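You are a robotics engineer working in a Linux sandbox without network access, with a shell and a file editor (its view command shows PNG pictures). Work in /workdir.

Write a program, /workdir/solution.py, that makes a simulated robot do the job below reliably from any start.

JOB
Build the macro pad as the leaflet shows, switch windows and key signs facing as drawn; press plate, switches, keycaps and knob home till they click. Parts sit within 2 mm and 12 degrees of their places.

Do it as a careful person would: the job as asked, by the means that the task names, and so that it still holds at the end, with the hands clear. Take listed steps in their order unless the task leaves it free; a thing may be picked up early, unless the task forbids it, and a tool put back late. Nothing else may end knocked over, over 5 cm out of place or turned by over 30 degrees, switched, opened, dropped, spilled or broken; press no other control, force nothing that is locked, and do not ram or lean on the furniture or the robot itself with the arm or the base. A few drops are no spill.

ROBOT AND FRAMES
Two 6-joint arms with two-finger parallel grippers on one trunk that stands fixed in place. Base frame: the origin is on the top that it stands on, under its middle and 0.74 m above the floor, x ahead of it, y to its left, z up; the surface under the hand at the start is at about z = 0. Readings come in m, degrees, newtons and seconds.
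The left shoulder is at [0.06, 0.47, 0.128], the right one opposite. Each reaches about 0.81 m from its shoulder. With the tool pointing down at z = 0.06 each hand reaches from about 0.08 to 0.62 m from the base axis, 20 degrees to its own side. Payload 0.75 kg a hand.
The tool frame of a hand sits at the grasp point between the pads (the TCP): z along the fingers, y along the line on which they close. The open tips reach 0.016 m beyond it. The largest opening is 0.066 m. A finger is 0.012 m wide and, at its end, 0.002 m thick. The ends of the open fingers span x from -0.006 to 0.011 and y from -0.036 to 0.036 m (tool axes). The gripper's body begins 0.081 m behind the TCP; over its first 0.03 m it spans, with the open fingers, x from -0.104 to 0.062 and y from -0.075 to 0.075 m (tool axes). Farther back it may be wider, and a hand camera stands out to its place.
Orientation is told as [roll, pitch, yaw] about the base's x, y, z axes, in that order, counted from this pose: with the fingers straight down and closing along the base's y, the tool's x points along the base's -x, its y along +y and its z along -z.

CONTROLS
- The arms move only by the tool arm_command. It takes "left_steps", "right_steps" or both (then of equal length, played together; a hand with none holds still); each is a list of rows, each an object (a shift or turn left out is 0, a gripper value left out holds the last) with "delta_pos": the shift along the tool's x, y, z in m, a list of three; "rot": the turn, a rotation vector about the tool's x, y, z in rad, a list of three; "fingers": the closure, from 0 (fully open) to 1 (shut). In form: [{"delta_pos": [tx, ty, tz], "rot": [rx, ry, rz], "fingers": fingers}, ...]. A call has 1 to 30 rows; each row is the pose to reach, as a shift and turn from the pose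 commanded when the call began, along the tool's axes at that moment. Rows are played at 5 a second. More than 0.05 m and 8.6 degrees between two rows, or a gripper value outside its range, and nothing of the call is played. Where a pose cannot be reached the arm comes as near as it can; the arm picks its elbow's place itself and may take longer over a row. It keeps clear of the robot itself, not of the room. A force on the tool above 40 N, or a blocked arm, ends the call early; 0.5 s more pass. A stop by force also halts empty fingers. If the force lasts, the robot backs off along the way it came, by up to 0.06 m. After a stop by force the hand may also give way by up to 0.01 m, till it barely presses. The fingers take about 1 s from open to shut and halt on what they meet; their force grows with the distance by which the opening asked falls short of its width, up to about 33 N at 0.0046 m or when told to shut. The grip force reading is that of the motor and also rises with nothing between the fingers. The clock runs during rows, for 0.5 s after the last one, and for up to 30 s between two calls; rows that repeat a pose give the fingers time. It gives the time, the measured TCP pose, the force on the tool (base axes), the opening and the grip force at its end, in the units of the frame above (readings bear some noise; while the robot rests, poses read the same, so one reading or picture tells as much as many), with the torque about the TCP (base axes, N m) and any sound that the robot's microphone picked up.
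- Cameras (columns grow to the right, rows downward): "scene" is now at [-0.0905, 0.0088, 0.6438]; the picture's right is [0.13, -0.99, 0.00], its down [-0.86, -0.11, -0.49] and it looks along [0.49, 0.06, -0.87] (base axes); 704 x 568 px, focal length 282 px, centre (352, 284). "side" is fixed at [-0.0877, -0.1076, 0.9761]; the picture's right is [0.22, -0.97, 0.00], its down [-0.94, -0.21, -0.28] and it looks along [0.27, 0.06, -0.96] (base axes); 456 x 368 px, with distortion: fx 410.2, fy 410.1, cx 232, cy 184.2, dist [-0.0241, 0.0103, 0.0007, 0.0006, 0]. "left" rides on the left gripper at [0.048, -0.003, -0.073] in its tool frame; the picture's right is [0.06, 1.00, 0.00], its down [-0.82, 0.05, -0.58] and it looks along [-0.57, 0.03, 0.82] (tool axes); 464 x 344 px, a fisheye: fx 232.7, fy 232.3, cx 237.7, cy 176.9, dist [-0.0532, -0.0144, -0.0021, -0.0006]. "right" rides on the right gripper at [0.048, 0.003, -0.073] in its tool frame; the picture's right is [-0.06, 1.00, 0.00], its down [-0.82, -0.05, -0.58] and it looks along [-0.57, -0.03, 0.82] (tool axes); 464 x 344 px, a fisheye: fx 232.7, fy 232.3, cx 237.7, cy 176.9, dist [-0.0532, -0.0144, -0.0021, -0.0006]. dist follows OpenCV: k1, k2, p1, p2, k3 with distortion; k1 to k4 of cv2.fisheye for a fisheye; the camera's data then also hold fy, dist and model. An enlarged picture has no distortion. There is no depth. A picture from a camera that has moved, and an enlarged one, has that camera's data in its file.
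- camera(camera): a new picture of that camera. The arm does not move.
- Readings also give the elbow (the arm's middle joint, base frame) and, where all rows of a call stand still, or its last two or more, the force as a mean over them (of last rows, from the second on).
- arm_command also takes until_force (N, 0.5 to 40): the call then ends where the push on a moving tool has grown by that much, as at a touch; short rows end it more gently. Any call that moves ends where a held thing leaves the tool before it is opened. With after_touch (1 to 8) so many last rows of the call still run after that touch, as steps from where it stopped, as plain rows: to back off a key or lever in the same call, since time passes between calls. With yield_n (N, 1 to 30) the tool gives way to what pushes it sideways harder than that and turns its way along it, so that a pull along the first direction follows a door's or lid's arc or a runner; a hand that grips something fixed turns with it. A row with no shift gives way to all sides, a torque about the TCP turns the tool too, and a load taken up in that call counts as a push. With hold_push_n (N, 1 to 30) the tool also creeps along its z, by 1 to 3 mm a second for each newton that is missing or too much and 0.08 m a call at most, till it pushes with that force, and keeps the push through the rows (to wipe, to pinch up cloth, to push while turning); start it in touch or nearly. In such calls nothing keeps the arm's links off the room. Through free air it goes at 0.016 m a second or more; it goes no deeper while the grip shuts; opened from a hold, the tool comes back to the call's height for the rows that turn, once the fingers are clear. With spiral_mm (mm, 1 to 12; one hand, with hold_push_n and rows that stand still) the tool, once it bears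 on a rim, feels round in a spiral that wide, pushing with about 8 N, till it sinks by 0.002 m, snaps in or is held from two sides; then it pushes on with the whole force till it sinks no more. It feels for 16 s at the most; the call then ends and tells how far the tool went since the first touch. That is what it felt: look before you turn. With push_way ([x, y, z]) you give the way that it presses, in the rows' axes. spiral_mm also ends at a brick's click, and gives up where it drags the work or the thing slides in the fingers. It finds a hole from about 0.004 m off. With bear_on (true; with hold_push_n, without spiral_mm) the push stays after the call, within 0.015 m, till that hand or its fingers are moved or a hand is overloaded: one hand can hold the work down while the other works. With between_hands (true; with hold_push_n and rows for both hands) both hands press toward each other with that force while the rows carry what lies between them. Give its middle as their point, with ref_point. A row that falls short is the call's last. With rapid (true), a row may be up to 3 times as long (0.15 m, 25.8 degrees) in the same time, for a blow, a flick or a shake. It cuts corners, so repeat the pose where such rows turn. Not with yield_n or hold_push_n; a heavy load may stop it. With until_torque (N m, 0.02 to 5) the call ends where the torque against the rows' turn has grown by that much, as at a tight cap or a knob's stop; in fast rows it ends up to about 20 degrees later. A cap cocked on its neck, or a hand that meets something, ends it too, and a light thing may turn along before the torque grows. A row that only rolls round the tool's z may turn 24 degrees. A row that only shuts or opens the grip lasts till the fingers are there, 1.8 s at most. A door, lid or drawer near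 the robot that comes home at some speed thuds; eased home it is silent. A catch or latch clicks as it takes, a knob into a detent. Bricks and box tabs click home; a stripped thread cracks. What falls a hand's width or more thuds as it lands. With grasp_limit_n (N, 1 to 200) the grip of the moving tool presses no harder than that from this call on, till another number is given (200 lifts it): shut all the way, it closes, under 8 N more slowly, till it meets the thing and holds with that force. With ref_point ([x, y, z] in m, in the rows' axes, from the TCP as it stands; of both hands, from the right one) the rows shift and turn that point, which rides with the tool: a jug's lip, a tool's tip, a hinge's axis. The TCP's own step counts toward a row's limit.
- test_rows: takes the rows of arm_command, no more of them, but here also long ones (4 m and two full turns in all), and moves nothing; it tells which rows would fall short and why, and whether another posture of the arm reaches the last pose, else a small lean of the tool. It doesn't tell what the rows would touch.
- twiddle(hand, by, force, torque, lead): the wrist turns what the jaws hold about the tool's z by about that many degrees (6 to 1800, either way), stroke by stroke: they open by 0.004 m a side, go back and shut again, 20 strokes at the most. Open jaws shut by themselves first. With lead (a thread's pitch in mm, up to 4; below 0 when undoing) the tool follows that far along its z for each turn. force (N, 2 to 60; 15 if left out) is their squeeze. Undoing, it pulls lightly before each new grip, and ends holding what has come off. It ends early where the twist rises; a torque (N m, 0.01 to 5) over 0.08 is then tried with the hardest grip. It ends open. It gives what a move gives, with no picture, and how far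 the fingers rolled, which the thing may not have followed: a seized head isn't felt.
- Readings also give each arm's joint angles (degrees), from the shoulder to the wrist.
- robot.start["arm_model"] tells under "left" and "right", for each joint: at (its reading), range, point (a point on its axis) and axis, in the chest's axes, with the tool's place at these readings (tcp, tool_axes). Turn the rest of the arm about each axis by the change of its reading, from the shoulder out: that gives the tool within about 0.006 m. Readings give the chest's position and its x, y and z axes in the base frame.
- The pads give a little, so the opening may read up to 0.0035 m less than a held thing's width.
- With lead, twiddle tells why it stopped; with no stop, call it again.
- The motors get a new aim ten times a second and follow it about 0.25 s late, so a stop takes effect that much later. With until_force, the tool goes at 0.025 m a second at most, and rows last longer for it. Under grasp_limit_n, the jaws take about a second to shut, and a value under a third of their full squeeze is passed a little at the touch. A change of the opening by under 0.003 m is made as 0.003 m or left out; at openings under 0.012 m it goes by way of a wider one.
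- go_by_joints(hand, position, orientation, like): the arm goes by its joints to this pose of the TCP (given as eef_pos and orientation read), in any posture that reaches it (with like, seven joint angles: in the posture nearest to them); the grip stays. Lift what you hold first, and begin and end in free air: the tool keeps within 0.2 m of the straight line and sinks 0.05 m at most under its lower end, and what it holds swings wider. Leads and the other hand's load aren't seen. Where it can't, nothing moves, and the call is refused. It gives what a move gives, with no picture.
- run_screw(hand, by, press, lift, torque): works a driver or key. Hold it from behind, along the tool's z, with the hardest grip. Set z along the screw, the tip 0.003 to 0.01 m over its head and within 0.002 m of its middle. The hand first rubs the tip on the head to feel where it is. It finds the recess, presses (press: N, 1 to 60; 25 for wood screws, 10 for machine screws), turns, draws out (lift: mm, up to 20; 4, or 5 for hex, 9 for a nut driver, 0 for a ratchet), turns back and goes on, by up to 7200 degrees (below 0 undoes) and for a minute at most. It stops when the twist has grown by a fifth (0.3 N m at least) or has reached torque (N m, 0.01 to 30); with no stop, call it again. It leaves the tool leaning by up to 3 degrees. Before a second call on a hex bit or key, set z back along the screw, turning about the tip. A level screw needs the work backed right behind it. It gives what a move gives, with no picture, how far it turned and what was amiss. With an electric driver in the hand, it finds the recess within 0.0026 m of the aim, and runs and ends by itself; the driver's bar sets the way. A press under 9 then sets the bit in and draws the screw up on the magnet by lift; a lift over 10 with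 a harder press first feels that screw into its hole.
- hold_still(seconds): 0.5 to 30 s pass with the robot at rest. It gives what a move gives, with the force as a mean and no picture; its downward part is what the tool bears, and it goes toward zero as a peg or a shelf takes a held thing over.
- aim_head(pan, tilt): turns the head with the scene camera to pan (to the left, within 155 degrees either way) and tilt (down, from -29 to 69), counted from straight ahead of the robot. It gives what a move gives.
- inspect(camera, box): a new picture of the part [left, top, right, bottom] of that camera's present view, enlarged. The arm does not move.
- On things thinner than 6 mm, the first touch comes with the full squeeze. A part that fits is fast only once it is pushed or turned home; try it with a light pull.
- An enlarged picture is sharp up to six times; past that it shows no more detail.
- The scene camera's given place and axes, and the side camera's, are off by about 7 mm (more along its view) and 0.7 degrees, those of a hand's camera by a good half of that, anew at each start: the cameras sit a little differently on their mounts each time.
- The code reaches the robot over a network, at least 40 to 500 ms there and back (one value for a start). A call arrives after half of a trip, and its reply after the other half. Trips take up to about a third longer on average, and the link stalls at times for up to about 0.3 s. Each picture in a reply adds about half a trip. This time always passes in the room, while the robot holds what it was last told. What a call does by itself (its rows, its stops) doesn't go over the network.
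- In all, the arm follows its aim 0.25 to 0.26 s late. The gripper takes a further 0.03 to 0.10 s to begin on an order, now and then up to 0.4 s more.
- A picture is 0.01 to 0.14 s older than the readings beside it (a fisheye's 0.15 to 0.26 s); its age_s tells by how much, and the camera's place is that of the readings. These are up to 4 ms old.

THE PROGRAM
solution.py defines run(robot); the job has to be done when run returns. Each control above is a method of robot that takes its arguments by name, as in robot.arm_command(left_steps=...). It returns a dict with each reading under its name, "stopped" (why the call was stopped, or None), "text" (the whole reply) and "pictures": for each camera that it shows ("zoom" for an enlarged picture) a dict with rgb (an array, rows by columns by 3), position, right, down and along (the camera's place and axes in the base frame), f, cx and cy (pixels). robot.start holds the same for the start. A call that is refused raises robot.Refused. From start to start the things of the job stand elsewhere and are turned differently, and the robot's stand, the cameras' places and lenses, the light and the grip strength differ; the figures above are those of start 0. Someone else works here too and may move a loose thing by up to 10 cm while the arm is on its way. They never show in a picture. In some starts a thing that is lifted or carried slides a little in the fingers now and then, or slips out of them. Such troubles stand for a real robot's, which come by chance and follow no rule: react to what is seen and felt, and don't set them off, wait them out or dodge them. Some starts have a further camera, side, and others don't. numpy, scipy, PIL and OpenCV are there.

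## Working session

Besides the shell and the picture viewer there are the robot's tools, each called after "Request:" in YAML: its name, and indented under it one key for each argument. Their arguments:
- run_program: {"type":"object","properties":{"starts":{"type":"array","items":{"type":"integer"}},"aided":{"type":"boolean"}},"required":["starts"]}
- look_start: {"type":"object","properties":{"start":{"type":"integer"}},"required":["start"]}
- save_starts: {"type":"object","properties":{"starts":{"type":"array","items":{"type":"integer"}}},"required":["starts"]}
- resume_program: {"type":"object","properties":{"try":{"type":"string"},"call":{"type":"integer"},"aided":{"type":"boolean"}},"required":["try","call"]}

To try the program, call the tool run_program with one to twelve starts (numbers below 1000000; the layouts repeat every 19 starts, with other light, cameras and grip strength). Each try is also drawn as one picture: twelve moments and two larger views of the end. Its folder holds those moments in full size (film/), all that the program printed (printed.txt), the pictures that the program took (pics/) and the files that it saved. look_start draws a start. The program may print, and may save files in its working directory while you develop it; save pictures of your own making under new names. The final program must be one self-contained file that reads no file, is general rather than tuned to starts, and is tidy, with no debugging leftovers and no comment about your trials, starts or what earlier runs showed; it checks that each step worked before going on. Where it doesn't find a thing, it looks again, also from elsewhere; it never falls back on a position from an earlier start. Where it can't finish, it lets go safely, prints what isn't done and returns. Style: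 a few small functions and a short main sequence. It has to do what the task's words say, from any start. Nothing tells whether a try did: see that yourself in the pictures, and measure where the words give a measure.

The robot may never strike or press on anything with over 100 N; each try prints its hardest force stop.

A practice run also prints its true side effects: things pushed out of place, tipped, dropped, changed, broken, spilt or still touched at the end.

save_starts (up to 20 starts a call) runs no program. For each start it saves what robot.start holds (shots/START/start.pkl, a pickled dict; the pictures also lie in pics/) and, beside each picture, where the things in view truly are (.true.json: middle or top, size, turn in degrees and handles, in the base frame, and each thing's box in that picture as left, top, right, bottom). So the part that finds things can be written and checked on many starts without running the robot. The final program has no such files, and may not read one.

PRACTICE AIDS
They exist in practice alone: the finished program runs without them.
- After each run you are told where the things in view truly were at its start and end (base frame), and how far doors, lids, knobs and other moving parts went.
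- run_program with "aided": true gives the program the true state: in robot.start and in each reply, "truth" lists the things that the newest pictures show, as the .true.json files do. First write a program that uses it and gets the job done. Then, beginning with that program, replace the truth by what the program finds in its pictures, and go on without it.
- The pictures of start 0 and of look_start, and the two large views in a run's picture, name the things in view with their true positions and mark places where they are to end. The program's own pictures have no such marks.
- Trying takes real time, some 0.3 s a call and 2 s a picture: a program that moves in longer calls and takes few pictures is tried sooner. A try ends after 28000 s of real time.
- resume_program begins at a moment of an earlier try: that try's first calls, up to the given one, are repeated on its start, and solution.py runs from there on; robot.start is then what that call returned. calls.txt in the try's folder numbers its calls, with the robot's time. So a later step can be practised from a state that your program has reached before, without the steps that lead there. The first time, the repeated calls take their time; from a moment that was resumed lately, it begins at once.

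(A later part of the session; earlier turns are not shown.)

```bash
cd /workdir; cat src/d_parts.py src/e_find.py
```

```text
# ---------------------------------------------------------------- the kit
# Pad frame: origin in the middle of the fitted plate's top face, x to the right, y to the back.

ORIGIN = np.eye(4)
KEYS = dict(zip(["white", "green", "teal", "purple", "red", "yellow", "orange", "pink"], 19.05 * np.array(
    [(-3.25, -.5), (-2.25, -.5), (-1.25, -.5), (-.25, -.5), (1.25, -.5), (2.25, -.5), (3.25, -.5), (2.25, .5)])))
SHAFT, PINS = np.array([9.525, 12]), [(-3.81, 2.54), (2.54, 5.08)]
RIM, MAT, TABLE = 1.5, -19.5, -29.5
ARROW = [[(4.7, 0), (.2, 4), (.2, -4)], [(.3, 1.55), (.3, -1.55), (-4.6, 1.55), (-4.6, -1.55)]]
SIGNS = {
    "white": ("black", 0, [[(0, 4.7), (-4.7, .2), (4.7, .2)], [(-2.9, .3), (2.9, .3), (-2.9, -4.2), (2.9, -4.2)]]),
    "green": ("light", 0, [[(4.3, 0), (-3.2, 4.3), (-3.2, -4.3)]]),
    "teal": ("light", 0, [[(1.8, 0), (-4.5, 4), (-4.5, -4)], [(2.1, 3.9), (2.1, -3.9), (4.2, 3.9), (4.2, -3.9)]]),
    "purple": ("light", 0, [[(-4.4, 1.8), (-4.4, -1.8), (0, 1.8), (0, -1.8)],
                            [(-1.4, 1.8), (-1.4, -1.8), (2.7, 4.7), (2.7, -4.7)]]),
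    "red": ("light", 180, ARROW), "orange": ("black", 0, ARROW),
    "yellow": ("black", -90, ARROW), "pink": ("black", 90, ARROW)}


def case_solids():
    shell = np.array(box(169.4, 62.4, MAT, RIM, r=4.4))
    solids = [("black", box(161, 62.2, MAT, MAT + 8.9)), ("brass", box(99.6, 24.4, MAT, MAT + 9.6)),
              ("brass", slab((-70.6, -34), (-32, -30), (MAT + 8, MAT + 15.3)))]
    for s in (-1, 1):
        solids += [("rim", np.maximum(shell, [78.3, -99, -99]) * [s, 1, 1]),
                   ("black", slab((78.25 * s, 79 * s), (-25.4, 25.4), (MAT, RIM - .05)))]
        for t in (-1, 1):
            solids += [("rim", slab((15 * s, 78.3 * s), (25.4 * t, 31.2 * t), (MAT, RIM))),
                       ("black", slab((15.05 * s, 78.3 * s), (25.35 * t, 26 * t), (MAT, RIM - .05)))]
    return solids


def mat_solids():
    solids = [("mat", slab((-290, 290), (-100, 131.5), (TABLE, MAT)))]
    for s in (-1, 1):
        solids += [("wood", slab((-78.7, 78.7), (32.3 * s, 38.3 * s), (MAT, MAT + 6))),
                   ("wood", slab((85.7 * s, 91.7 * s), (-24.4, 24.4), (MAT, MAT + 6))),
                   ("wood", slab(45 * s + np.array([-198, -192]), (-48.5, -17.5), (MAT, MAT + 6.5))),
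                   ("rack", slab((117, 270.5), 22 * s + np.array([76.5, 87.5]), (MAT, MAT + 6)))]
    return solids


def leaflet_solids():
    return placed([("light", slab((-212, 212), (0, 302), (-4, 0))), ("black", slab((8, 195), (12, 78), (-1, .1))),
                   ("brass", slab((17, 186), (20, 71), (-1, .2)))], turn(60 * X))


def board_solids():
    holes = [(colour, disc(size, -1, top, at=key + at, n=8)) for key in KEYS.values()
             for colour, size, top, places in (("black", 4, .03, [0]), ("brass", 4.3, .02, PINS), ("black", 2.5, .04, PINS))
             for at in places]
    return holes + faced("board", box(148, 42, -1.6, 0, r=1.3)) + faced("light", np.add(box(12, 12, 0, 3), [*SHAFT, 0])) + [
        ("steel", disc(6, 0, 19.4, at=SHAFT)), ("black", np.add(box(10.3, 10.3, 0, 1), [-47, 10, 0]))]


def plate_solids():
    h, (x, y) = 6.8, KEYS["pink"]
    bars = np.sort([-78, 78, *(key[0] + side for key in list(KEYS.values())[:7] for side in (-h, h))])
    pieces = [((-78, 78), ys) for ys in ((-25, -y - h), (h - y, y - h), (y + h, 25))]
    pieces += [(xs, (y - h, y + h)) for xs in ((-78, x - h), (x + h, 78))]
    pieces += [(xs, (-y - h, h - y)) for xs in bars.reshape(-1, 2)]
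    return sum((faced("brass", slab(xs, ys, (-1.5, 0))) for xs, ys in pieces), [("black", disc(8.6, -1, .02, at=SHAFT))])


def switch_solids(colour):
    return [("black", box(15.6, 15.6, 0, .9, r=.6)), ("black", box(13.7, 13.7, 0, -3.3, r=.5) + box(12.13, 12.13, -5.07, r=.5)),
            ("black", disc(3.75, -5, -7.2, n=8) + disc(2.2, -8.1, n=8)), ("window", slab((-3.15, 3.15), (-3.65, -7.15), (1.3, 6.2))),
            (colour + " top", box(14.6, 14.6, .9, r=.7) + box(14.15, 14.15, 3.6, r=.7) + box(10.9, 10.9, 6.07, r=.7)),
            *((colour + " stem", box(*size)) for size in ((7, 5.47, 6, 6.37), (4, 1.27, 6, 10.3), (1.27, 4, 6, 10.3))),
            *(("brass", np.add(box(1.3, .4, -5, -8), [*pin, 0])) for pin in PINS)]


def cap_solids(colour):
    ink, heading, shapes = SIGNS[colour]
    sign = [(ink, [(x, y, z) for x, y in shape for z in (10, 10.83)]) for shape in shapes]
    return placed(sign, turn(Z * heading)) + [
        (colour, box(18, 18, 0, r=1.1) + box(14.9, 14.9, 9.55, r=1.4) + box(13.75, 13.75, 10.8, r=1.4)),
        (colour + " shade", box(15.5, 15.5, -.02, 1)), (colour, disc(5.6, -.04, 1))]


def knob_solids():
    return [("mirror shade", disc(18.1, 0, 14.4, n=16) + disc(16.6, 15.1, n=16)), ("mirror", disc(16.6, 15, 15.12, n=24))]


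SWITCHES = ["red switch", "blue switch"]
MODELS = {"board": Model(board_solids(), 1), "plate": Model(plate_solids(), 1), "knob": Model(knob_solids()),
          **{name: Model(switch_solids(name.split()[0])) for name in SWITCHES},
          **{colour + " cap": Model(cap_solids(colour)) for colour in KEYS}}
FLAT = {"plate": ((1, 0, -1), 35, cv2.subtract), "board": ((1, 0, 0), 11, cv2.absdiff)}
SMALL = [name for name in MODELS if name not in FLAT]
BORE = Model([("black", disc(6.4, 0, .01))], .25)
JIG, LEAFLET = Model(case_solids() + mat_solids(), 2), Model(leaflet_solids(), 6)
GROUND = Model(mat_solids() + [("none", box(2000, 2000, TABLE - 99, TABLE))], 99)
STAND = Model([("black", disc(116, 0, 10)), ("black", box(84, 84, 0, 40) + disc(60, 500, at=(-130, 0)))]
              + [("black", disc(236, 0, 20, at=(60, y))) for y in (-470, 470)], 99)

# ---------------------------------------------------------------- recognising loose parts

SURE, SPAN = .4, 11
GRID = np.stack(np.meshgrid(*[1.5 * (np.arange(19 + SPAN) - 9 - SPAN // 2 - .5)] * 2, [0]), -1)[:, :, 0]
INNER = GRID[2:-2, 2:-2]


@dataclass(eq=False)
class Part:
    name: str
    pose: np.ndarray
    score: float
    model = property(lambda self: MODELS[self.name])
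    thing = property(lambda self: (self.model, self.pose))
    middle = property(lambda self: carry(self.pose, self.model.middle))


def patterns(patches):
    """Band-passed brightness and colour of square patches, for every shift of a window, as unit vectors."""
    patches = np.asarray(patches, "f4")
    bands = gaussian_filter(patches, (0, .6, .6, 0)) - gaussian_filter(patches, (0, 3, 3, 0))
    windows = np.lib.stride_tricks.sliding_window_view(bands, (20, 20), (1, 2))
    return unit(windows.reshape(*windows.shape[:3], -1))


def drawing(model, axes):
    """The pattern of the model as seen along the z of these axes."""
    points = carry(shift(model.middle) @ axes, INNER.reshape(-1, 3) - 30 * Z)
    points = np.vstack([points + axes[:3, :2] @ d for d in ((.2, .55), (-.55, .2), (-.2, -.55), (.55, -.2))])
    labels = model.cast(points, np.tile(axes[:3, 2], (len(points), 1)))[1]
    return patterns([TINT[labels].reshape(4, *INNER.shape).mean(0)])[0, 3, 3]


@lru_cache(None)
def gallery(name, n=200):
    z, around = np.linspace(-1, 1, 2 * n + 1)[1::2], np.arange(n) * np.pi * (3 - 5 ** .5)
    axes = [swing(Z, (r * np.cos(a), r * np.sin(a), h)) for h, r, a in zip(z, np.sqrt(1 - z * z), around)]
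    return axes, np.array([drawing(MODELS[name], a) for a in axes])


def patches(view, frames):
    uv = np.vstack([view.pixels(carry(T, GRID)) for T in frames])
    return patterns(view.sample(uv, .75 * view.f / view.depth(frames[0][:3, 3])).reshape(-1, *GRID.shape))


def rest_near(name, T):
    """The turn that takes the part into the nearest pose in which it rests on a level top."""
    tilts = (0, 31, 73, 90, 106, 123) if name in SWITCHES else (0, 102, 180)
    ups = np.array([(turn(Z * side) @ turn(X * tilt))[:3, 2] for tilt in tilts for side in range(0, 360, 90)])
    return swing(T[:3, :3] @ ups[np.argmax(ups @ T[2, :3])], Z)


def toppled(part):
    """The part as it comes to rest when it is let go."""
    rest = rest_near(part.name, part.pose) if part.name in SMALL else ORIGIN
    return Part(part.name, shift(part.middle) @ rest @ shift(-part.middle) @ part.pose, part.score)


def matched(view, name, guess, others=()):
    """The small part fitted from this guess, scored by its outline, its likeness and how well it rests."""
    model = MODELS[name]
    T, score = view.fit(model, guess, others, slack=(8, 15))
    sight = view.facing(carry(T, model.middle))
    score *= drawing(model, frame((inv(T) @ sight)[:3, :3])) @ patches(view, [sight])[0, SPAN // 2, SPAN // 2]
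    return Part(name, T, score * np.interp(length(twist(rest_near(name, T))), (4, 12), (1, .85)))


def quarters(T):
    return [T @ turn(Z * a) for a in range(0, 360, 90)]


def best(parts):
    return max(parts, key=lambda part: part.score, default=None)


def refit(view, part, reach, others):
    """The part fitted anew near where it is thought to be; a small one may turn out to face another way."""
    if part.name in FLAT:
        guesses = [part.pose @ turn(v) for v in product((0, -6, 6), (0, -6, 6), (0, -4, 4))]
        return Part(part.name, *view.seek(part.model, guesses, reach, others, 6, reaches=(5, 4, 3, 2, 1.2, .8, .5), slack=(10, 8)))
    ways = quarters(view.seek(part.model, [part.pose], reach, others, slack=(3, 2))[0])
    scores = [matched(view, part.name, T, others).score for T in ways] if part.name != "knob" else 0
    return Part(part.name, *view.fit(part.model, ways[np.argmax(np.multiply(scores, (1.1, 1, 1, 1)))], others, slack=(3, 2)))


def heights(points, things):
    """The height of the topmost thing under or over each point."""
    above, down = np.c_[points[:, :2], np.full(len(points), 99)], np.tile(-Z, (len(points), 1))
    return 99 - np.min([model.cast(carry(inv(T), above), down @ T[:3, :3])[0] for model, T in things], 0)


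def drop(model, T, ground):
    """How far the model can sink till it rests on the ground."""
    corners = carry(T, model.corners)
    return (corners[:, 2] - heights(corners, ground)).min()


def rested(view, model, T, ground):
    """The pose slid along the line of sight till the model lies on the ground."""
    sight = carry(T, model.middle) - view.pose[:3, 3]
    for _ in range(3):
        T = shift(-sight / sight[2] * drop(model, T, ground)) @ T
    return T


def knob_at(view, point, ground, others=()):
    """The knob, standing or lying near a point. It is a mirror, so only the run of its edges tells."""
    model = MODELS["knob"]
    centred = shift(-model.middle)
    guesses = [shift(point) @ rest @ centred for rest in (ORIGIN, *(turn(Z * a) @ turn(90 * X) for a in range(0, 180, 10)))]
    for reach in (12, 5):
        found = view.slide(model, [rested(view, model, T, ground) for T in guesses], reach, others)
        guesses = [T for T, _ in found[:2]]
    T, score = found[0]
    far, near = sorted((T, T @ inv(centred) @ turn(180 * X) @ centred), key=lambda T: T[:3, 2] @ (T - view.pose)[:3, 3])
    return Part("knob", near if view.slide(BORE, [near], 2, others)[0][1] > .45 else far, 1.1 * score)


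def likenesses(view, point, names):
    """Guesses at the small part round a point, from a gallery of its looks."""
    frames = [view.facing(point) @ turn(Z * roll) for roll in range(0, 360, 15)]
    seen = patches(view, frames).reshape(24 * SPAN ** 2, -1)
    for name in (name for name in names if name != "knob"):
        axes, drawn = gallery(name)
        match = (drawn @ seen.T).reshape(-1, SPAN ** 2)
        for k in np.argsort(-match.max(1))[:40]:
            v, u = 1.5 * (np.array(divmod(match[k].argmax(), SPAN)) - SPAN // 2)
            T, centred = frames[k % 24] @ shift(u, v, 0) @ inv(axes[k // 24]), shift(-MODELS[name].middle)
            rest = rest_near(name, T)
            yield Part(name, T @ centred, match[k].max() - .1)
            yield Part(name, shift(T[:3, 3]) @ rest @ frame(T[:3, :3]) @ centred, match[k].max() - length(twist(rest)) / 150)


def recognise(view, point, names, ground, others=(), expected=None):
    """The small part that best explains the picture round a point; an expected one is given the benefit of doubt."""
    distinct = []
    for guess in sorted(likenesses(view, point, names), key=lambda part: -part.score):
        if len(distinct) < 7 and not any(other.name == guess.name and (
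                other.pose * guess.pose)[:3, :3].sum(0).min() > .96 for other in distinct):
            distinct.append(guess)
    found = [matched(view, guess.name, guess.pose, others) for guess in distinct]
    if expected and expected.name != "knob":
        found.append(matched(view, expected.name, view.slide(expected.model, quarters(expected.pose), 10, others)[0][0], others))
        found[-1].score *= 1.15
    if "knob" in names and all(part.score < SURE for part in found):
        found.append(knob_at(view, point, ground, others))
    return best(found)


class Plan:
    """A picture laid out on a level plane, one cell to the mm."""

    def __init__(self, view, xs, ys, height=MAT):
        self.view, self.points = view, np.stack(np.meshgrid(np.arange(*xs), np.arange(*ys), [height]), -1)[:, :, 0]
        self.uv = view.pixels(self.points)
        self.colour = view.sample(self.uv, view.f / view.depth(self.points.mean((0, 1))))
        self.free = ((self.uv > 30) & (self.uv < view.size - 30)).all(2)

    def hide(self, things):
        """Leave out the cells that show these things."""
        label = self.view.trace(things, self.uv[::2, ::2].reshape(-1, 2))[1].reshape(self.uv[::2, ::2].shape[:2])
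        hidden = cv2.erode(cv2.dilate((label > 2).astype("u1"), np.ones((9, 9))), np.ones((7, 7)))
        self.free &= cv2.resize(hidden, self.free.shape[::-1]) == 0

    def flat_part(self, name, others=()):
        """The board or the plate, found by the pattern of its eight key holes."""
        weights, size, contrast = FLAT[name]
        shade = (100 + 150 * self.colour @ np.linalg.solve(OPPONENT, weights)).astype("u1")
        holes = contrast(cv2.medianBlur(shade, size), shade).clip(5, 30) - 5.
        holes = cv2.GaussianBlur(holes * self.free, (0, 0), 2.5)
        holes, (h, w), found = np.pad(np.sqrt(holes), 90), holes.shape, []
        for yaw, stretch in product(range(0, 360, 3), np.arange(.88, 1.13, .04)):
            cells = (np.add(list(KEYS.values()), [[(0, 2)], [(9.5, 2)]]) * [stretch, 1]) @ turn(-yaw * Z)[:2, :2]
            on, between = (sum(holes[v:v + h:2, u:u + w:2] for u, v in row) for row in (cells + 90.5).astype(int))
            k = np.unravel_index((on - between).argmax(), on.shape)
            found.append((on[k] - between[k], yaw, self.points[::2, ::2][k]))
        _, yaw, point = max(found, key=lambda triple: triple[0])
        guesses = [shift(point) @ turn(Z * (yaw + c)) @ turn((a, b, 0))
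                   for a in (-10, 0, 10) for b in (-12, -6, 0, 6, 12) for c in range(-6, 7, 2)]
        part = Part(name, *self.view.seek(MODELS[name], guesses, 6, others, 6, reaches=(3, 2, 1.5, 1, 1), slack=(8, 8)))
        return best([part, refit(self.view, part, 6, others)])

    def small_parts(self, names, ground, others=(), most=50, first=(), expected=None):
        """What lies at the points named first and at the spots that stand out from their surroundings."""
        levels = (128 + 120 * (self.colour - [1, 0, 0])).clip(0, 255).astype("u1")
        odd = np.minimum(length(cv2.absdiff(levels, cv2.medianBlur(levels, 45))) / 12, 1)
        lines = np.maximum(*(cv2.morphologyEx(odd, cv2.MORPH_OPEN, np.ones(k)) for k in ((1, 61), (61, 1))))
        odd, found = cv2.morphologyEx(odd - lines, cv2.MORPH_OPEN, np.ones((3, 3))).astype("f4"), []
        while len(found) < most:
            spots = cv2.GaussianBlur(odd * self.free, (0, 0), 5)
            if spots.max() < .2 and len(found) >= len(first):
                break
            point = first[len(found)] if len(found) < len(first) else self.points.reshape(-1, 3)[spots.argmax()]
            found.append(part := recognise(self.view, point, names, ground, others, None if found else expected))
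            self.free &= length(self.points - point) > 8
            if part.score > SURE:
                self.hide([part.thing])
        found.sort(key=lambda part: -part.score)
        return [part for i, part in enumerate(found) if all(length(part.middle - other.middle) > 11 for other in found[:i])]
```

```bash
cd /workdir; cat src/f_arm.py
```

```text
# ---------------------------------------------------------------- the arms

LINKS = [(Z, (0, 0, 0)), (Y, (60, 0, 300)), (Y, (0, 0, 300)), (Z, (0, 0, 0)), (Y, (0, 0, 0)), (Z, (0, 0, 200))]
LOWEST, HIGHEST = np.array([(-170, -100, 26, -170, 10, -172), (170, 67, 174, 170, 124, 172)])
DOWN, TIP = turn(180 * Y), shift(3, 0, 16.5)
LOOK, HIGH, LEAN, WALL = 30, 55, 42, 645
SAG, PLAY, SOFTNESS = np.array([(0, -1, -.3, 0, 0, 0), (.15, .7, .35, .2, .2, .2), (1, 1, 1, 3, 3, 3)])
DRIFT, NOISE = np.diag([0, 0, 0, .05, .05, .2, .8, .8, .6]) ** 2, np.diag([.2, .2, .5, .8, .5, .2]) ** 2


class Trouble(Exception):
    """A step did not work out."""


def tool_pose(q):
    """The tool as seen from the shoulder."""
    T = np.eye(4)
    for a, (axis, link) in zip(q, LINKS):
        T = T @ turn(a * axis) @ shift(link)
    return T


def posture(T):
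    """Joint angles for a tool pose, or for the nearest one within the arm's length."""
    x, y, z = T[:3, 3] - 200 * T[:3, 2]
    upper, far, slant = np.hypot(60, 300), np.clip(length([x, y, z]), 70, 603), np.arctan2(np.hypot(x, y), z)
    swivel = np.arctan2(y, x)
    shoulder = slant - np.arccos((far ** 2 + 60 ** 2) / (2 * upper * far)) - np.arctan2(60, 300)
    forearm = slant + np.arccos((far ** 2 - 60 ** 2) / (600 * far))
    W = Rotation.from_euler("ZY", (swivel, forearm)).as_matrix().T @ T[:3, :3]
    return np.degrees([swivel, shoulder, forearm - shoulder,
                       np.arctan2(W[1, 2], W[0, 2]), np.arccos(W[2, 2].clip(-1, 1)), np.arctan2(W[2, 1], -W[2, 0])])


@lru_cache(None)
def fingers(opening, step=1):
    """Both fingers in the tip frame: the tool's axes, midway between the fingertips."""
    blade = slab((-5.07, 5.07), (0, 1.64), [0]) + slab((-31.7, 19.7), (7.4, 40.2), [-80])
    knuckle = slab((0, 23), (10, 34), (-57, -80))
    return Model([("black", np.add(corners, [0, opening / 2, 0]) * [1, side, 1])
                  for corners in (blade, knuckle) for side in (-1, 1)], step)


@lru_cache(None)
def hand_points(opening):
    """Points on the fingers and, with a margin, on the gripper's body, camera and wrist."""
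    body = [slab((-112, 64), (-80, 80), (-93, -135)), slab((25, 75), (-30, 30), (-74, -125)), disc(90, -130, -270, n=8)]
    points = fingers(opening, 2.5).points
    return np.vstack([points[points[:, 2] > -36], Model([("black", b) for b in body], 30).points, *body])


def back(T, distance):
    return T @ shift(0, 0, -distance)


def raised(T):
    """The pose lifted till the hand could swing down over all things."""
    return shift(Z * max(0, HIGH + 216 - back(T, 216)[2, 3])) @ T


def hand_at(point, yaw=0, lean=0):
    return shift(point) @ turn(Z * yaw) @ turn(Y * lean) @ DOWN


def leaning(T):
    return angle(T[:3, 2], -Z)


def righted(T, lean=0):
    """The pose turned about the tip till the hand leans by no more than that."""
    return shift(T[:3, 3]) @ turn(unit(np.cross(T[:3, 2], -Z)) * max(0, leaning(T) - lean)) @ frame(T[:3, :3])


def clearance(poses, opening, things, most=6):
    """The least distance between the hand, in any of these poses, and the things."""
    points = np.vstack([carry(T, hand_points(round(opening))) for T in poses])
    return min((model.distance(carry(inv(P), points), most).min() for model, P in things), default=most)


class Arm:
    """One arm with its camera. Poses are those of the tip frame in the pad frame."""

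    def __init__(self, robot, hand, clicks):
        self.robot, self.hand, self.clicks, self.reply, self.base = robot, hand, clicks, robot.start, np.eye(4)
        self.shoulder = shift(1000 * np.add(robot.start["chest position"], robot.start["arm_model"][hand]["point"][1]))
        self.lens = robot.start["pictures"][hand]
        self.eye = inv(self.shoulder @ tool_pose(self.q) @ TIP) @ camera_pose(self.lens)
        self.errors, self.doubt = np.zeros(9), np.diag([1.5, 1, 1, 3, 3, 4, 10, 10, 4]) ** 2
        self.aim, self.sag, self.held = self.q, SAG.copy(), None

    tip = property(lambda self: self.tip_at(self.errors))
    opening = property(lambda self: 1000 * self.reply[self.hand + "_gripper_width"])
    force = property(lambda self: np.array(self.reply[self.hand + "_ft_force"]))  #D

    @property
    def q(self):
        turned = frame(Rotation.from_euler("xyz", self.reply[self.hand + "_orientation"], degrees=True).as_matrix())
        return posture(inv(self.shoulder) @ shift(1000 * np.array(self.reply[self.hand + "_eef_pos"])) @ turned @ DOWN)

    def tip_at(self, errors):
        return shift(errors[6:]) @ self.base @ self.shoulder @ tool_pose(self.q + errors[:6]) @ TIP

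    def joints(self, goal):
        return posture(inv(shift(self.errors[6:]) @ self.base @ self.shoulder) @ goal @ inv(TIP)) - self.errors[:6]

    def leeway(self, goal):
        """About how many degrees the arm stays off its joint limits, its own foot and the wall; negative if it does not."""
        q, shoulder = self.joints(goal), self.base @ self.shoulder
        elbow, wrist = carry(shoulder @ turn(Z * q[0]) @ turn(Y * q[1]), 300 * Z), back(goal, 216) - shoulder
        return min(*(q - LOWEST), *(HIGHEST - q), (length(wrist[:2, 3]) - 160) / 4, (WALL - elbow[0]) / 4)

    def learn(self, seen, point):
        """Take in the pose at which the pad appears, as joint offsets and a shift of the base."""
        def near(T):
            return twist(shift(-point) @ T @ shift(point))
        H = np.array([near(self.tip_at(self.errors + e) @ inv(self.tip)) for e in np.eye(9)]).T
        self.doubt = self.doubt + DRIFT
        gain = self.doubt @ H.T @ np.linalg.inv(H @ self.doubt @ H.T + NOISE)
        self.errors, self.doubt = self.errors + gain @ near(inv(seen)), self.doubt - gain @ H @ self.doubt

    def look(self, point, width):
        """An enlarged picture of about that many mm round a point."""
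        camera, lens = self.tip @ self.eye, self.lens
        ray = carry(inv(camera), point)
        off = np.radians(angle(ray, Z))
        off *= np.polyval([*lens["dist"][::-1], 1], off ** 2)
        half = np.clip(lens["f"] * width / 2 / length(ray), 39, 165)
        centre = np.clip(off * lens["f"] * unit(ray[:2]) + [lens["cx"], lens["cy"]], half + 1,
                         np.array(lens["rgb"].shape[1::-1]) - half - 1)
        reply = self.robot.inspect(camera=self.hand, box=np.r_[centre - half, centre + half].tolist())
        note(self, reply, camera)  #D
        return View(reply["pictures"]["zoom"], camera)

    def own(self):
        """The fingers and what they hold, as things."""
        return [(fingers(round(self.opening)), self.tip)] + ([(self.held.model, self.tip @ self.held.pose)] if self.held else [])

    def find_fingers(self):
        """Correct the camera's place on the hand by the look of the open fingers; tells whether they were seen."""
        view = self.look(self.tip[:3, 3], 90)
        guesses = [shift(view.pose[:3, 2] * d) @ self.tip for d in range(-20, 21, 4)]
        seen, score = view.seek(fingers(round(self.opening, 1)), guesses, 12, reaches=(6, 4, 2, 1, .5), slack=(5, .01))
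        print('    fingers', twist(inv(self.tip) @ seen)[:3], '%.2f' % score)  #D
        if score > .6:
            self.eye = inv(seen) @ view.pose
        return score > .6

    def order(self, control, aim, **arguments):
        """Call a control that sends the joints to that aim; tells whether it was stopped."""
        self.reply = control(**arguments)
        for sound in re.findall("snap|pop", "".join(re.findall("heard.*", self.reply["text"]))):
            self.clicks[:] = [sound] if sound == "snap" else []
        self.aim = self.q + self.sag if self.reply["stopped"] or aim is None else aim
        return bool(self.reply["stopped"])

    def rows(self, aim, rows, **options):
        return self.order(self.robot.arm_command, aim, **{self.hand + "_steps": rows}, **options)

    def glide(self, aim, force):
        """Go in a straight line to these joint angles, or till the hand meets that force."""
        step = twist(inv(tool_pose(self.aim)) @ tool_pose(aim))
        return self.rows(aim, [{"delta_pos": (v[:3] / 1000).tolist(), "rot": np.radians(v[3:]).tolist()}
                               for v in np.linspace(0, step, min(31, 3 + int(length(step) / 6)))[1:]], until_force=force)

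    def send(self, aim):
        """Go to these angles by the joints, or else in a straight line."""
        T = self.shoulder @ tool_pose(aim)
        like = np.insert(aim * ([-1, 1, 1, -1, 1, -1] if self.hand == "left" else 1), 2, 0)
        try:
            return self.order(self.robot.go_by_joints, aim, hand=self.hand, position=(T[:3, 3] / 1000).tolist(), like=like.tolist(),
                              orientation=Rotation.from_matrix((T @ DOWN)[:3, :3]).as_euler("xyz", degrees=True).tolist())
        except self.robot.Refused:
            return self.glide(aim, 20)

    def aim_for(self, goal):
        """Joint aims that make up for the friction on the way to the goal."""
        q = self.joints(goal)
        way = np.sign(q - self.q) * (np.abs(q - self.q) > .03)
        return np.where(way, q + self.sag + way * PLAY, self.aim), way

    def miss(self, goal):
        """How far the tip is from a pose, where height and turns count for less."""
        return length(twist(inv(goal) @ self.tip) * [1, 1, .4, .3, .3, .3])

    def move(self, goal):
        """Go to a pose through free air."""
        aim, way = self.aim_for(goal)
        if self.send(aim):
            raise Trouble(self.reply["stopped"])
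        self.sag = (self.sag + .4 * np.abs(way) * (aim - self.q - way * PLAY - self.sag)).clip(SAG - .6, SAG + .6)

    def settle(self, goal, within):
        """Come down to a pose, again and again till the tip is within about so many mm of it."""
        for count in range(12):
            self.move(back(goal, 4))
            self.move(goal)
            if self.miss(goal) < within + .04 * count:
                break
            if self.miss(goal) > 3 and count > 1:
                raise Trouble("the hand does not get there")
        print('      settled', count + 1, twist(inv(goal) @ self.tip))  #D

    def clear(self, T):
        """The pose lifted and drawn away from the leaflet and the trunk, where the hand can turn freely."""
        return shift(0, np.clip(T[1, 3], self.base[1, 3] + 150, 60) - T[1, 3], 0) @ raised(T)

    def travel(self, goal):
        """Up, across and down."""
        if self.miss(goal) > 15:
            start, end = self.clear(self.tip), self.clear(goal)
            way = (start - end)[:3, 3]
            for T in (raised(self.tip), start, shift(way / 2 * (length(way) > 250)) @ end, end, raised(goal)):
                if self.miss(T) > 8 and self.leeway(T) > 0:
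                    self.move(T)
        self.move(goal)

    def can(self, goal, spare=3):
        return all(self.leeway(T) > spare for T in (goal, back(goal, LOOK), self.clear(back(goal, LOOK))))

    def reach(self, goal, force):
        """Go straight on to a pose, or till the hand meets that force; tells whether it met something."""
        return self.glide(self.aim_for(goal)[0], force)

    def push(self, force, **options):
        """Press straight down. The soft joints give way at a slant, so the aim goes along that slant."""
        levers = np.array([(self.tip_at(self.errors + e) - self.tip)[:3, 3] for e in np.eye(9)[:6]])
        way = -unit(levers[:, 2] * SOFTNESS @ levers) @ self.tip[:3, :3]
        if force <= 30:
            self.rows(None, [{}] * 10, hold_push_n=force, push_way=way.tolist(), **options)
        else:
            self.rows(None, [{"delta_pos": (way * far).tolist()} for far in np.linspace(.002, .04, 20)], until_force=force)

    def grip(self, opening):
        self.rows(self.aim, [{"fingers": float(1 - min(opening / 66, 1))}] * 2)
```

```bash
cd /workdir; cat src/g_bench.py
```

```text
# ---------------------------------------------------------------- what is on the table

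STEPS = [("board", shift(0, 0, -5)), ("plate", ORIGIN),
         *((SWITCHES[i // 4], shift(*key, 0)) for i, key in enumerate(KEYS.values())),
         *((colour + " cap", shift(*key, 6.5)) for colour, key in KEYS.items()), ("knob", shift(*SHAFT, 3))]
# For each kind of part: where it is gripped, its width there and the sides it is gripped from; how high over
# its seat it first touches and how high it sits before the click; where the fingertips press it.
Kind = namedtuple("Kind", "centre width yaws entry loose top")
KINDS = {"board": Kind((*SHAFT, 10), 6, range(0, 360, 90), 9, 0, None),
         "plate": Kind((0, 0, -2.3), 50, (0, 180), 16, 2, (-8, 10, 0)),
         "switch": Kind((0, 0, .4), 15.6, range(0, 360, 90), 8, .8, (0, 0, 10.3)),
         "cap": Kind((0, 0, 2.8), 18, range(0, 360, 90), 5, 1, (0, 0, 10.8)),
         "knob": Kind((0, 0, 7), 18, range(0, 360, 30), 12, 1, (0, 0, 15.1))}


def kind(name):
    return KINDS[name.split()[-1]]


@lru_cache(None)
def grips(name):
    """Tip frames, counted from the part, that close on two of its opposite faces."""
    return [back(hand_at(kind(name).centre, yaw, lean), -1 - 2 * abs(np.sin(np.radians(lean))))
            for yaw in kind(name).yaws for lean in (range(-180, 180, 6) if name in SMALL else [0])]


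class Bench:
    """The robot and all that it knows of the table, in the pad frame."""

    def __init__(self, robot):
        self.robot, self.clicks = robot, []
        self.arms = [Arm(robot, hand, self.clicks) for hand in ("left", "right")]
        self.built, self.loose, self.fixed, self.pad = [], [], [], Model(case_solids(), 1.2)
        self.lost, self.tried, self.dice = [], [], np.random.default_rng(0)

    wanted = property(lambda self: list(dict(STEPS[len(self.built):])))
    ground = property(lambda self: [(GROUND, ORIGIN), (self.pad, ORIGIN)])
    standing = property(lambda self: self.fixed + [(self.pad, ORIGIN)])

    def add(self, name, seat):
        self.built, self.lost, self.tried = self.built + [Part(name, seat, 1)], [], []
        self.pad = Model(self.pad.solids + placed(MODELS[name].solids, seat), 1.2)

    def park(self, but=None):
        for arm in self.arms:
            goal = arm.base @ arm.shoulder @ hand_at((270, 0, 90))
            if arm is not but and arm.miss(goal) > 30:
                arm.move(raised(arm.tip))
                if self.fixed and arm.leeway(arm.clear(arm.tip)) > 0:
                    arm.move(arm.clear(arm.tip))
                arm.move(goal)

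    def overview(self):
        """One sharp picture of the table, put together from enlarged ones."""
        self.park()
        tiles = [self.robot.inspect(camera="scene", box=[u, v, u + 141, v + 114])["pictures"]["zoom"]
                 for v in (196, 306) for u in (148, 282, 416)]
        centres = np.array([(tile["cx"], tile["cy"]) for tile in tiles])
        offsets = centres.max(0) - centres
        rgb = np.zeros((*(offsets.max(0)[::-1] + tiles[0]["rgb"].shape[:2]).astype(int), 3), "u1")
        for tile, offset in zip(tiles, offsets):
            cv2.warpAffine(tile["rgb"], np.c_[np.eye(2), offset], rgb.shape[1::-1], rgb, borderMode=cv2.BORDER_TRANSPARENT)
        return dict(tiles[0], rgb=rgb)

    def find_case(self):
        """Fix the pad frame by the case on its mat, and find the leaflet."""
        for pan, tilt in ((0, 60), (8, 57), (-8, 63)):
            self.robot.aim_head(pan=pan, tilt=tilt)
            picture = self.overview()
            view = View(picture, camera_pose(picture))
            jig, score = view.seek(JIG, [shift(240, 50, -TABLE) @ turn(-90 * Z)], 150, reaches=(12, 6, 3, 2, 1.5))
            print('jig', twist(jig), score)  #D
            if score > .5:
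                break
        else:
            raise Trouble("the case is not found")
        self.head = inv(jig) @ view.pose
        base = inv(shift(*jig[:2, 3], -TABLE) @ swing(jig[:3, 2], Z) @ frame(jig[:3, :3]))
        for arm in self.arms:
            arm.base = base
        whole = View(self.robot.camera(camera="scene")["pictures"]["scene"], self.head)
        guesses = [shift(x, 205, TABLE + 3) @ turn(Z * a) for x in (-60, 40, 140) for a in range(-12, 13, 4)]
        leaflet, _ = whole.seek(LEAFLET, guesses, 70, reaches=(20, 10, 6, 5), slack=(50, 50, 1, 1, 1, 10))
        self.fixed = [(GROUND, ORIGIN), (LEAFLET, leaflet), (STAND, base)]
        self.survey(picture)

    def calibrate(self, arm):
        """Look at the empty case from several sides, to learn the arm's errors."""
        self.park(but=arm)
        known, looks = arm.find_fingers(), 0
        for yaw, lean in ((0, 25), (55, 25), (-55, 25), (0, 0), (90, 0), (180, 0)):
            T = turn(Z * 180 * (arm.hand == "left")) @ hand_at((25, 0, 80), yaw, lean)
            if arm.leeway(T) > 0:
                arm.move(T)
                known = known or arm.find_fingers()
                looks += known and self.see_jig(arm)
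        if looks < 2:
            raise Trouble(f"the {arm.hand} hand's camera does not show its fingers and the case")

    def see_jig(self, arm):
        """Learn from one look at the case on its mat; tells whether it was seen."""
        guesses = [arm.tip @ inv(arm.tip_at(e)) for e in self.dice.multivariate_normal(arm.errors, arm.doubt, 30)]
        view, spread = arm.look(0 * Z, 200), np.mean([length(T[:3, 3]) for T in guesses])
        guesses = [shift(view.pose[:3, 2] * (T[:3, 3] @ view.pose[:3, 2])) @ frame(T[:3, :3]) for T in guesses]
        seen, score = view.seek(JIG, guesses, 8 + 1.3 * spread, arm.own(), 6, reaches=(5, 4, 3, 2, 1, .6))
        show(view, 'jig %.2f' % score, (JIG, seen, arm.own()))  #D
        print('    jig', twist(seen), '%.2f' % score)  #D
        if score > .55:
            arm.learn(seen, 0 * Z)
        return score > .55

    def locate(self, arm, point, others=()):
        """Look at the pad, and learn from it where the hand is; gives the view."""
        others = [*others, *arm.own(), self.fixed[0]]
        for reach in (4, 10):
            view = arm.look(point, 130 if len(self.built) > 1 else 170)
            seen, score = view.seek(self.pad, [ORIGIN], reach, others, reaches=(1.5, 1, .6, .4), slack=(1, 1, .5, .05, .05, .5))
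            show(view, 'pad %.2f' % score, (self.pad, seen, others))  #D
            print('   ', CALLS[0], 'pad', twist(seen)[[0, 1, 2, 5]], '%.2f' % score)  #D
            if score > .4:
                arm.learn(seen, point)
                view.pose = inv(seen) @ view.pose
                return view
        raise Trouble("the pad is not seen")

    def survey(self, picture=None):
        """Find all loose parts anew with the head's camera."""
        view = View(picture or self.overview(), self.head)
        plan, self.loose = Plan(view, (-350, 450), (-310, 220), MAT + 5), []
        plan.hide(self.fixed)
        for name in (name for name in FLAT if name in self.wanted):
            self.loose.append(plan.flat_part(name))
            plan.hide([self.loose[-1].thing])
        plan.hide([(self.pad, ORIGIN)])
        for part in plan.small_parts([name for name in self.wanted if name in SMALL], self.ground):
            self.loose.append(Part(part.name, rested(view, *part.thing, self.ground), part.score))
        print('survey', *('%s %.2f %s;' % (p.name, p.score, p.middle[:2].round()) for p in self.loose if p.score > .3))  #D

    def hover(self, point, height):
        """Hold an open hand over a point, turned as it may; gives the arm, if there is room for one."""
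        for lean, arm, yaw in product((0, 20, -20, 35), self.arms, self.dice.permutation(range(0, 360, 45))):
            T = back(hand_at(point, yaw, lean), height)
            if arm.can(T) and clearance([T, raised(T)], 66, self.standing, 15) > 12:
                self.park(but=arm)
                if arm.opening < 60:
                    arm.grip(66)
                arm.travel(T)
                return arm

    def scan(self, name, point, expected):
        """Find anew, with a hand's camera, what lies round a point; gives the parts of that name."""
        height, width = (115, 220) if name in FLAT else (45, 120)
        if not (arm := self.hover(point, height)):
            return []
        view, others = arm.look(point, width), arm.own()
        plan = Plan(view, *np.add.outer(point[:2], (-width / 2, width / 2)), point[2])
        plan.hide(others)
        if name in FLAT:
            self.loose = [part for part in self.loose if part.name != name]
            plan.hide([self.fixed[0], *(part.thing for part in self.loose if part.name in FLAT)])
            found = [plan.flat_part(name, others)] + ([refit(view, expected, 15, others)] if expected else [])
            found = [part for part in [best(found)] if part.score > .6]
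        else:
            plan.hide(self.fixed)
            if (np.abs(point[:2]) < (85, 32)).all():
                cells = [point + (x, y, 0) for x in range(-30, 31, 15) for y in range(-30, 31, 15)]
                found = plan.small_parts([name], self.ground, others + [(self.pad, shift(-3 * Z))], 25, cells)
            else:
                found = plan.small_parts(self.wanted, self.ground, others, 10, [point], expected)
            found = [part for part in found if part.score > .33 and all(length(part.middle - other.middle) > 7 for other in self.built[2:])]
            found = [Part(part.name, rested(view, *part.thing, self.ground), part.score) for part in found]
            found = [part for part in found if length(part.middle - point) < 50]
            self.loose = [part for part in self.loose if length(part.middle - point) > 30
                          and all(length(part.middle - other.middle) > 14 for other in found)]
        show(view, ' '.join('%s %.2f' % (p.name[:5], p.score) for p in found), *((*p.thing, others) for p in found))  #D
        print('   ', CALLS[0], arm.hand, 'scan', point.round(), *('%s %.2f %s t%.0f;' % (p.name, p.score, p.middle.round(), angle(p.pose[:3, 2], Z)) for p in found))  #D
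        self.loose += found
        return [part for part in found if part.name == name and part.score > SURE]

    def look_again(self, arm, part):
        """The part as the hand's camera sees it from close by."""
        view, others = arm.look(part.middle, 140 if part.name in FLAT else 55), arm.own()
        if part.name in FLAT:
            seen = refit(view, part, 10, others + self.ground)
        else:
            seen = recognise(view, part.middle, [part.name], self.ground, others, part)
        show(view, 'again %.2f' % seen.score, (*seen.thing, others))  #D
        print('   ', CALLS[0], 'again', twist(inv(part.pose) @ seen.pose), '%.2f' % seen.score, 't%.0f' % angle(seen.pose[:3, 2], Z))  #D
        if seen.score < (.6 if part.name in FLAT else .3):
            raise Trouble("it is not where it was seen")
        return seen

    def strain(self, arm, name, grip, seat):
        """How awkward it is to seat a part that is held like this; from 50 on it needs another grip."""
        T = shift(2 * Z) @ seat @ grip
        if leaning(grip) > 20 or not arm.can(T, 0):
            return 100
        return 20 * max(0, 1 - clearance([T], kind(name).width + 3, self.standing)) + 5 * max(0, 12 - arm.leeway(T))

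    def choose_grip(self, part, seat):
        """The cheapest cost, arm and grip for a part; one that needs no second grip is far cheaper."""
        opening, options = kind(part.name).width + 8, [(np.inf, None, None)]
        near = [other.thing for other in self.loose if 11 < length(other.middle - part.middle) < 110]
        for grip in grips(part.name):
            T = part.pose @ grip
            arms = [arm for arm in self.arms if leaning(T) < LEAN + 2 and arm.can(T, 0)]
            path = [back(T, d) for d in (0, 12, LOOK)]
            if arms and (room := clearance(path, opening, self.standing)) > -1.5:
                cost = (leaning(grip) + .3 * leaning(T) + 25 * max(0, 1 - room, 2 - clearance(path, opening, near))
                        + 60 * sum(length(twist(inv(T) @ other)) < 15 for other in self.tried))
                for arm in arms:
                    strain = self.strain(arm, part.name, grip, seat)
                    options.append((cost + (strain if strain < 35 else 100) + 3 * max(0, 10 - arm.leeway(T))
                                    + min(.2 * arm.miss(path[-1]), 10), arm, grip))
        return min(options, key=lambda option: option[0])

    def leads(self, name, seat):
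        """Points to look at for a part, with what is expected there: where it was lost or seen, then all over."""
        def named():
            parts = [part for part in self.loose if part.name == name and (part.score > SURE or name in FLAT)]
            parts.sort(key=lambda part: min(self.choose_grip(part, seat)[0], 300) - 100 * part.score)
            return [(part.middle, part) for part in parts]
        while self.lost:
            yield self.lost.pop(0), None
        yield from 2 * named()
        self.survey()
        yield from named()
        unclear = [part for part in self.loose if name in SMALL and (part.score < .5 or part.name == "knob")]
        yield from ((part.middle, None) for part in sorted(unclear, key=lambda part: -part.score))
        step = 70 if name in SMALL else 140
        for point in sorted(product(range(-280, 421, step), range(-280, 141, step)), key=length):
            yield self.under(point), None

    def under(self, point):
        """Where the middle of a part would be that lay under this point."""
        return np.r_[point[:2], heights(np.array([point]), self.ground) + 6]

    def free_spots(self):
        """Points where the ground is level and empty all round, the nearest to the case first."""
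        cells = np.stack(np.meshgrid(np.arange(-280, 350, 5), np.arange(-220, 170, 5), [0.]), -1)[:, :, 0]
        things = self.standing + [other.thing for other in self.loose]
        level = cells[..., 2] = heights(cells.reshape(-1, 3), things).reshape(cells.shape[:2])
        ring = cv2.getStructuringElement(cv2.MORPH_ELLIPSE, (13, 13))
        free = (cv2.morphologyEx(level, cv2.MORPH_GRADIENT, ring) < .5) & (level < MAT + 1)
        return sorted(cells[::4, ::4][free[::4, ::4]], key=length)
```

```bash
cd /workdir; cat src/h_job.py
```

```text
# ---------------------------------------------------------------- the job


def find(bench, name, seat):
    """The handiest part of that name that a hand's camera sees."""
    for lead in bench.leads(name, seat):
        costs = {part: bench.choose_grip(part, seat)[0] for part in bench.scan(name, *lead)}
        if min(costs.values(), default=np.inf) < np.inf:
            return min(costs, key=costs.get)
    raise Trouble("it is nowhere within reach")


def fits(arm, name):
    """Whether the shut fingers stand as far apart as that part is wide."""
    return -3.5 < arm.opening - kind(name).width < 1.5


def check_grip(bench, arm):
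    """Make sure that the hand still holds its part, and see how the part sits in it."""
    (hand, (model, T)), name = arm.own(), arm.held.name
    if not fits(arm, name):
        said(arm, 'bad opening')  #D
        raise Trouble("the fingers do not hold it")
    view = arm.look(carry(T, model.middle), 120 if name in FLAT else 40)
    seen = refit(view, Part(name, T, 1), 5, [hand, *bench.ground])
    show(view, 'held %.2f' % seen.score, (*seen.thing, [hand]))  #D
    print('   ', CALLS[0], 'held', twist(inv(T) @ seen.pose), '%.2f' % seen.score, 'w %.1f' % arm.opening)  #D
    if seen.score < (.6 if name in FLAT else SURE):
        raise Trouble("it is not seen in the fingers")
    arm.held.pose = inv(arm.tip) @ seen.pose


def approach(bench, part, seat):
    """Bring a hand before a part, till a close look confirms the grip; gives the arm, the grip and the part as seen."""
    for count in range(4):
        cost, arm, grip = bench.choose_grip(part, seat)
        if not arm:
            raise Trouble("it cannot be gripped where it lies")
        print('   ', CALLS[0], 'grip', '%.0f' % cost, arm.hand, 'lean %.0f in part %.0f' % (leaning(part.pose @ grip), leaning(grip)))  #D
        if count and arm.miss(back(part.pose @ grip, LOOK)) < 10:
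            break
        bench.park(but=arm)
        arm.grip(kind(part.name).width + 8)
        arm.travel(back(part.pose @ grip, LOOK))
        bench.tried.append(part.pose @ grip)
        seen = bench.look_again(arm, part)
        bench.tried.pop()
        part.pose = shift(-Z * np.clip(drop(*seen.thing, bench.ground), -4, 4) * (part.name in SMALL)) @ seen.pose
    return arm, grip, seen


def pick(bench, part, seat):
    """Take up a part; gives the arm that holds it."""
    arm, grip, seen = approach(bench, part, seat)
    goal = seen.pose @ grip
    bench.tried.append(goal)
    arm.settle(back(goal, 10), 1)
    if arm.reach(back(goal, 2.5), 8):
        said(arm, 'blocked')  #D
        raise Trouble("something is in the fingers' way")
    arm.move(goal)
    for deeper in (0, 1, 2):
        if (short := -(inv(goal) @ arm.tip)[2, 3]) > .7:
            arm.move(back(goal, -deeper - short / 2))
    print('    miss', twist(inv(goal) @ arm.tip)[:3], arm.force)  #D
    arm.grip(0)
    if not fits(arm, part.name):
        said(arm, 'bad grip')  #D
        arm.grip(kind(part.name).width + 8)
        raise Trouble("the fingers do not close on it")
    bench.loose.remove(part)
    arm.held = Part(part.name, inv(arm.tip) @ seen.pose, 1)
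    arm.held.pose[1, 3] -= carry(arm.held.pose, kind(part.name).centre)[1]
    arm.move(shift(25 * Z) @ arm.tip)
    check_grip(bench, arm)
    return arm


def let_go(arm):
    """Ease off, open the fingers a little and draw them back."""
    arm.send(arm.aim)
    arm.grip(max(kind(arm.held.name).width, arm.opening) + 4)
    arm.held = None
    arm.move(back(arm.tip, 25))


def resting_place(bench, arm, seat):
    """A hand pose that puts the held part on a free spot, as upright as may be, where it is easy to take again."""
    held, options = arm.held, []
    for spot, yaw in product(bench.free_spots(), bench.dice.permutation(range(0, 360, 45))):
        T = righted(shift(spot) @ turn(Z * yaw) @ inv(held.pose), LEAN - 2)
        T = shift(Z * (spot[2] - carry(T @ held.pose, held.model.corners)[:, 2].min())) @ T
        if arm.can(T, 8) and clearance([shift(4 * Z) @ T], arm.opening + 6, bench.standing) > 2:
            options.append((bench.choose_grip(toppled(Part(held.name, T @ held.pose, 1)), seat)[0], T))
            if len(options) == 10:
                break
    if not options:
        raise Trouble("there is no free spot for it")
    return min(options, key=lambda option: option[0])[1]


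def set_down(bench, arm, seat):
    """Put the held part down; a flat one goes back to where it was taken."""
    goal = bench.tried[-1] if arm.held.name in FLAT else resting_place(bench, arm, seat)
    part = toppled(Part(arm.held.name, goal @ arm.held.pose, 1))
    print('   ', CALLS[0], 'set down', twist(part.pose), 'tilt %.0f' % angle(part.pose[:3, 2], Z))  #D
    arm.travel(raised(goal))
    if not arm.reach(shift(11 * Z) @ goal, 12):
        arm.reach(shift(-6 * Z) @ goal, 3)
    said(arm, 'landed'); print('    miss', twist(inv(goal) @ arm.tip)[:3])  #D
    bench.loose.append(part)
    let_go(arm)


def fetch(bench, name, seat):
    """Take up a part, and take it anew till it is held so that it can go to its seat; gives the arm."""
    for _ in range(6):
        arm = pick(bench, find(bench, name, seat), seat)
        if bench.strain(arm, name, inv(arm.held.pose), seat) < 50:
            return arm
        set_down(bench, arm, seat)
    raise Trouble("it cannot be gripped the right way")


def insert(bench, arm, seat):
    """Lower the held part into its seat."""
    def over(height):
        return shift(Z * height) @ seat @ inv(arm.held.pose)

    def height():
        return (arm.tip @ arm.held.pose - seat)[2, 3] - part.loose

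    def arrived():
        fingers_on_plate = name in SWITCHES and arm.tip[2, 3] < 1
        return bench.clicks or height() < (3 if fingers_on_plate else 1.5)
    name, part = arm.held.name, kind(arm.held.name)
    arm.travel(over(part.entry + 25))
    for _ in range(4):
        if name in FLAT:  # it hides the case, which is therefore looked at from beside
            arm.move(over(part.entry + 25))
            arm.move(shift(-60 * np.sign(arm.tip[1, 0]) * Y) @ over(part.entry + 25))
            bench.locate(arm, seat[:3, 3])
            arm.move(over(part.entry + 25))
        arm.move(over(part.entry + 8))
        check_grip(bench, arm)
        if bench.strain(arm, name, inv(arm.held.pose), seat) > 70:
            raise Trouble("it has shifted in the fingers")
        if name in SMALL:
            bench.locate(arm, seat[:3, 3])
        arm.settle(over(part.entry + 2), .5)
        arm.reach(over(-3), 4)
        said(arm, 'reach'); where(arm, seat)  #D
        if not arrived() and (height() < 8 or name in SMALL):
            arm.push(8, spiral_mm=2)
            said(arm, 'spiral'); where(arm, seat)  #D
        if arrived():
            if not bench.clicks:
                arm.push(12)
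                said(arm, 'push'); where(arm, seat)  #D
            bench.lost = [bench.under(seat[:3, 3])]
            return let_go(arm)
    raise Trouble("it does not go in")


def in_seat(bench, arm, name, seat):
    """Whether a look shows the part in its seat, be it pressed home or not."""
    model, guess = MODELS[name], shift(Z * kind(name).loose * (not bench.clicks)) @ seat
    view, others = bench.locate(arm, seat[:3, 3], [(model, guess)]), arm.own() + [(bench.pad, ORIGIN)]
    T, score = view.seek(model, [guess], 3, others, slack=(1, 2))
    off = length(carry(T, model.corners) - carry(guess, model.corners)).max()
    show(view, 'seat %.2f' % score, (model, T, others))  #D
    print('   ', CALLS[0], 'seated', twist(inv(guess) @ T), 'off %.1f' % off, '%.2f' % score, 'clicks', len(bench.clicks))  #D
    return score > .55 and off < (6 if name in FLAT else 3)


def press_home(arm, top):
    """Press on a point of the pad with shut fingers, harder and harder till it clicks."""
    goal = shift(top) @ frame(righted(arm.tip)[:3, :3])
    if arm.leeway(goal) < 8:
        raise Trouble("it is too far off for this hand to press")
    arm.move(back(goal, 15))
    arm.grip(0)
    arm.settle(back(goal, 6), .7)
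    arm.reach(back(goal, -4), 4)
    said(arm, 'touch')  #D
    for force in (14, 21, 28, 36):
        if not arm.clicks:
            arm.push(force)
            said(arm, 'press %d' % force)  #D
    arm.move(back(goal, 25))


def recover(bench, seat):
    """Lift the hands out of the work; put down what they still hold, or note where it fell."""
    for arm in bench.arms:
        if arm.tip[2, 3] < HIGH - 15:
            arm.move(back(arm.tip, 15))
        if arm.held:
            arm.grip(0)
            if arm.opening > 1.2:
                set_down(bench, arm, seat)
            else:
                near = [(x, 0) for x in (-55, 0, 55) if length(arm.tip[:2, 3] - (x, 0)) < 120 and arm.held.name in SMALL]
                arm.held, bench.lost = None, [bench.under(point) for point in (arm.tip[:3, 3], *near)]


def install(bench, name, seat):
    """Fit one part; after any trouble, go on from what a new look shows."""
    top, presses = kind(name).top, 0
    bench.clicks.clear()
    for attempt in range(8):
        print('=== step', len(bench.built), name, 'attempt', attempt, 'call', CALLS[0])  #D
        try:
            recover(bench, seat)
            arm = any(length(point - seat[:3, 3]) < 25 for point in bench.lost) and bench.hover(seat[:3, 3], 35)
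            if not (arm and in_seat(bench, arm, name, seat)):
                arm = fetch(bench, name, seat)
                bench.clicks.clear()
                insert(bench, arm, seat)
                if not (in_seat(bench, arm, name, seat) or bench.clicks):
                    raise Trouble("it is not in its seat")
            if top and not bench.clicks:
                press_home(arm, carry(seat, top))
                presses += 1
                if not bench.clicks and presses < 3:
                    raise Trouble("it has not clicked")
                if not bench.clicks:
                    print(f"Not done for sure: the {name} is in its seat, but no click was heard")
            return bench.add(name, seat)
        except (Trouble, bench.robot.Refused) as trouble:
            print(f"{name}: {trouble}")
    raise Trouble(f"the {name} could not be fitted")


def withdraw(bench):
    """Lower whatever is still held till it touches, let go of it, and take the hands away."""
    for arm in bench.arms:
        if arm.held:
            arm.reach(shift(Z * (TABLE - arm.tip[2, 3])) @ arm.tip, 3)
            let_go(arm)
    bench.park()


def run(robot):
    bench = Bench(robot)
    try:
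        bench.find_case()
        for arm in reversed(bench.arms):
            bench.calibrate(arm)
        for name, seat in STEPS:
            checkpoint(bench)  #D
            install(bench, name, seat)
    except (Trouble, robot.Refused) as trouble:
        print(f"Not done: {trouble}. Still to be fitted: {', '.join(bench.wanted)}")
    try:
        withdraw(bench)
    except (Trouble, robot.Refused) as trouble:
        print(f"Not done: the hands are not clear: {trouble}")
```

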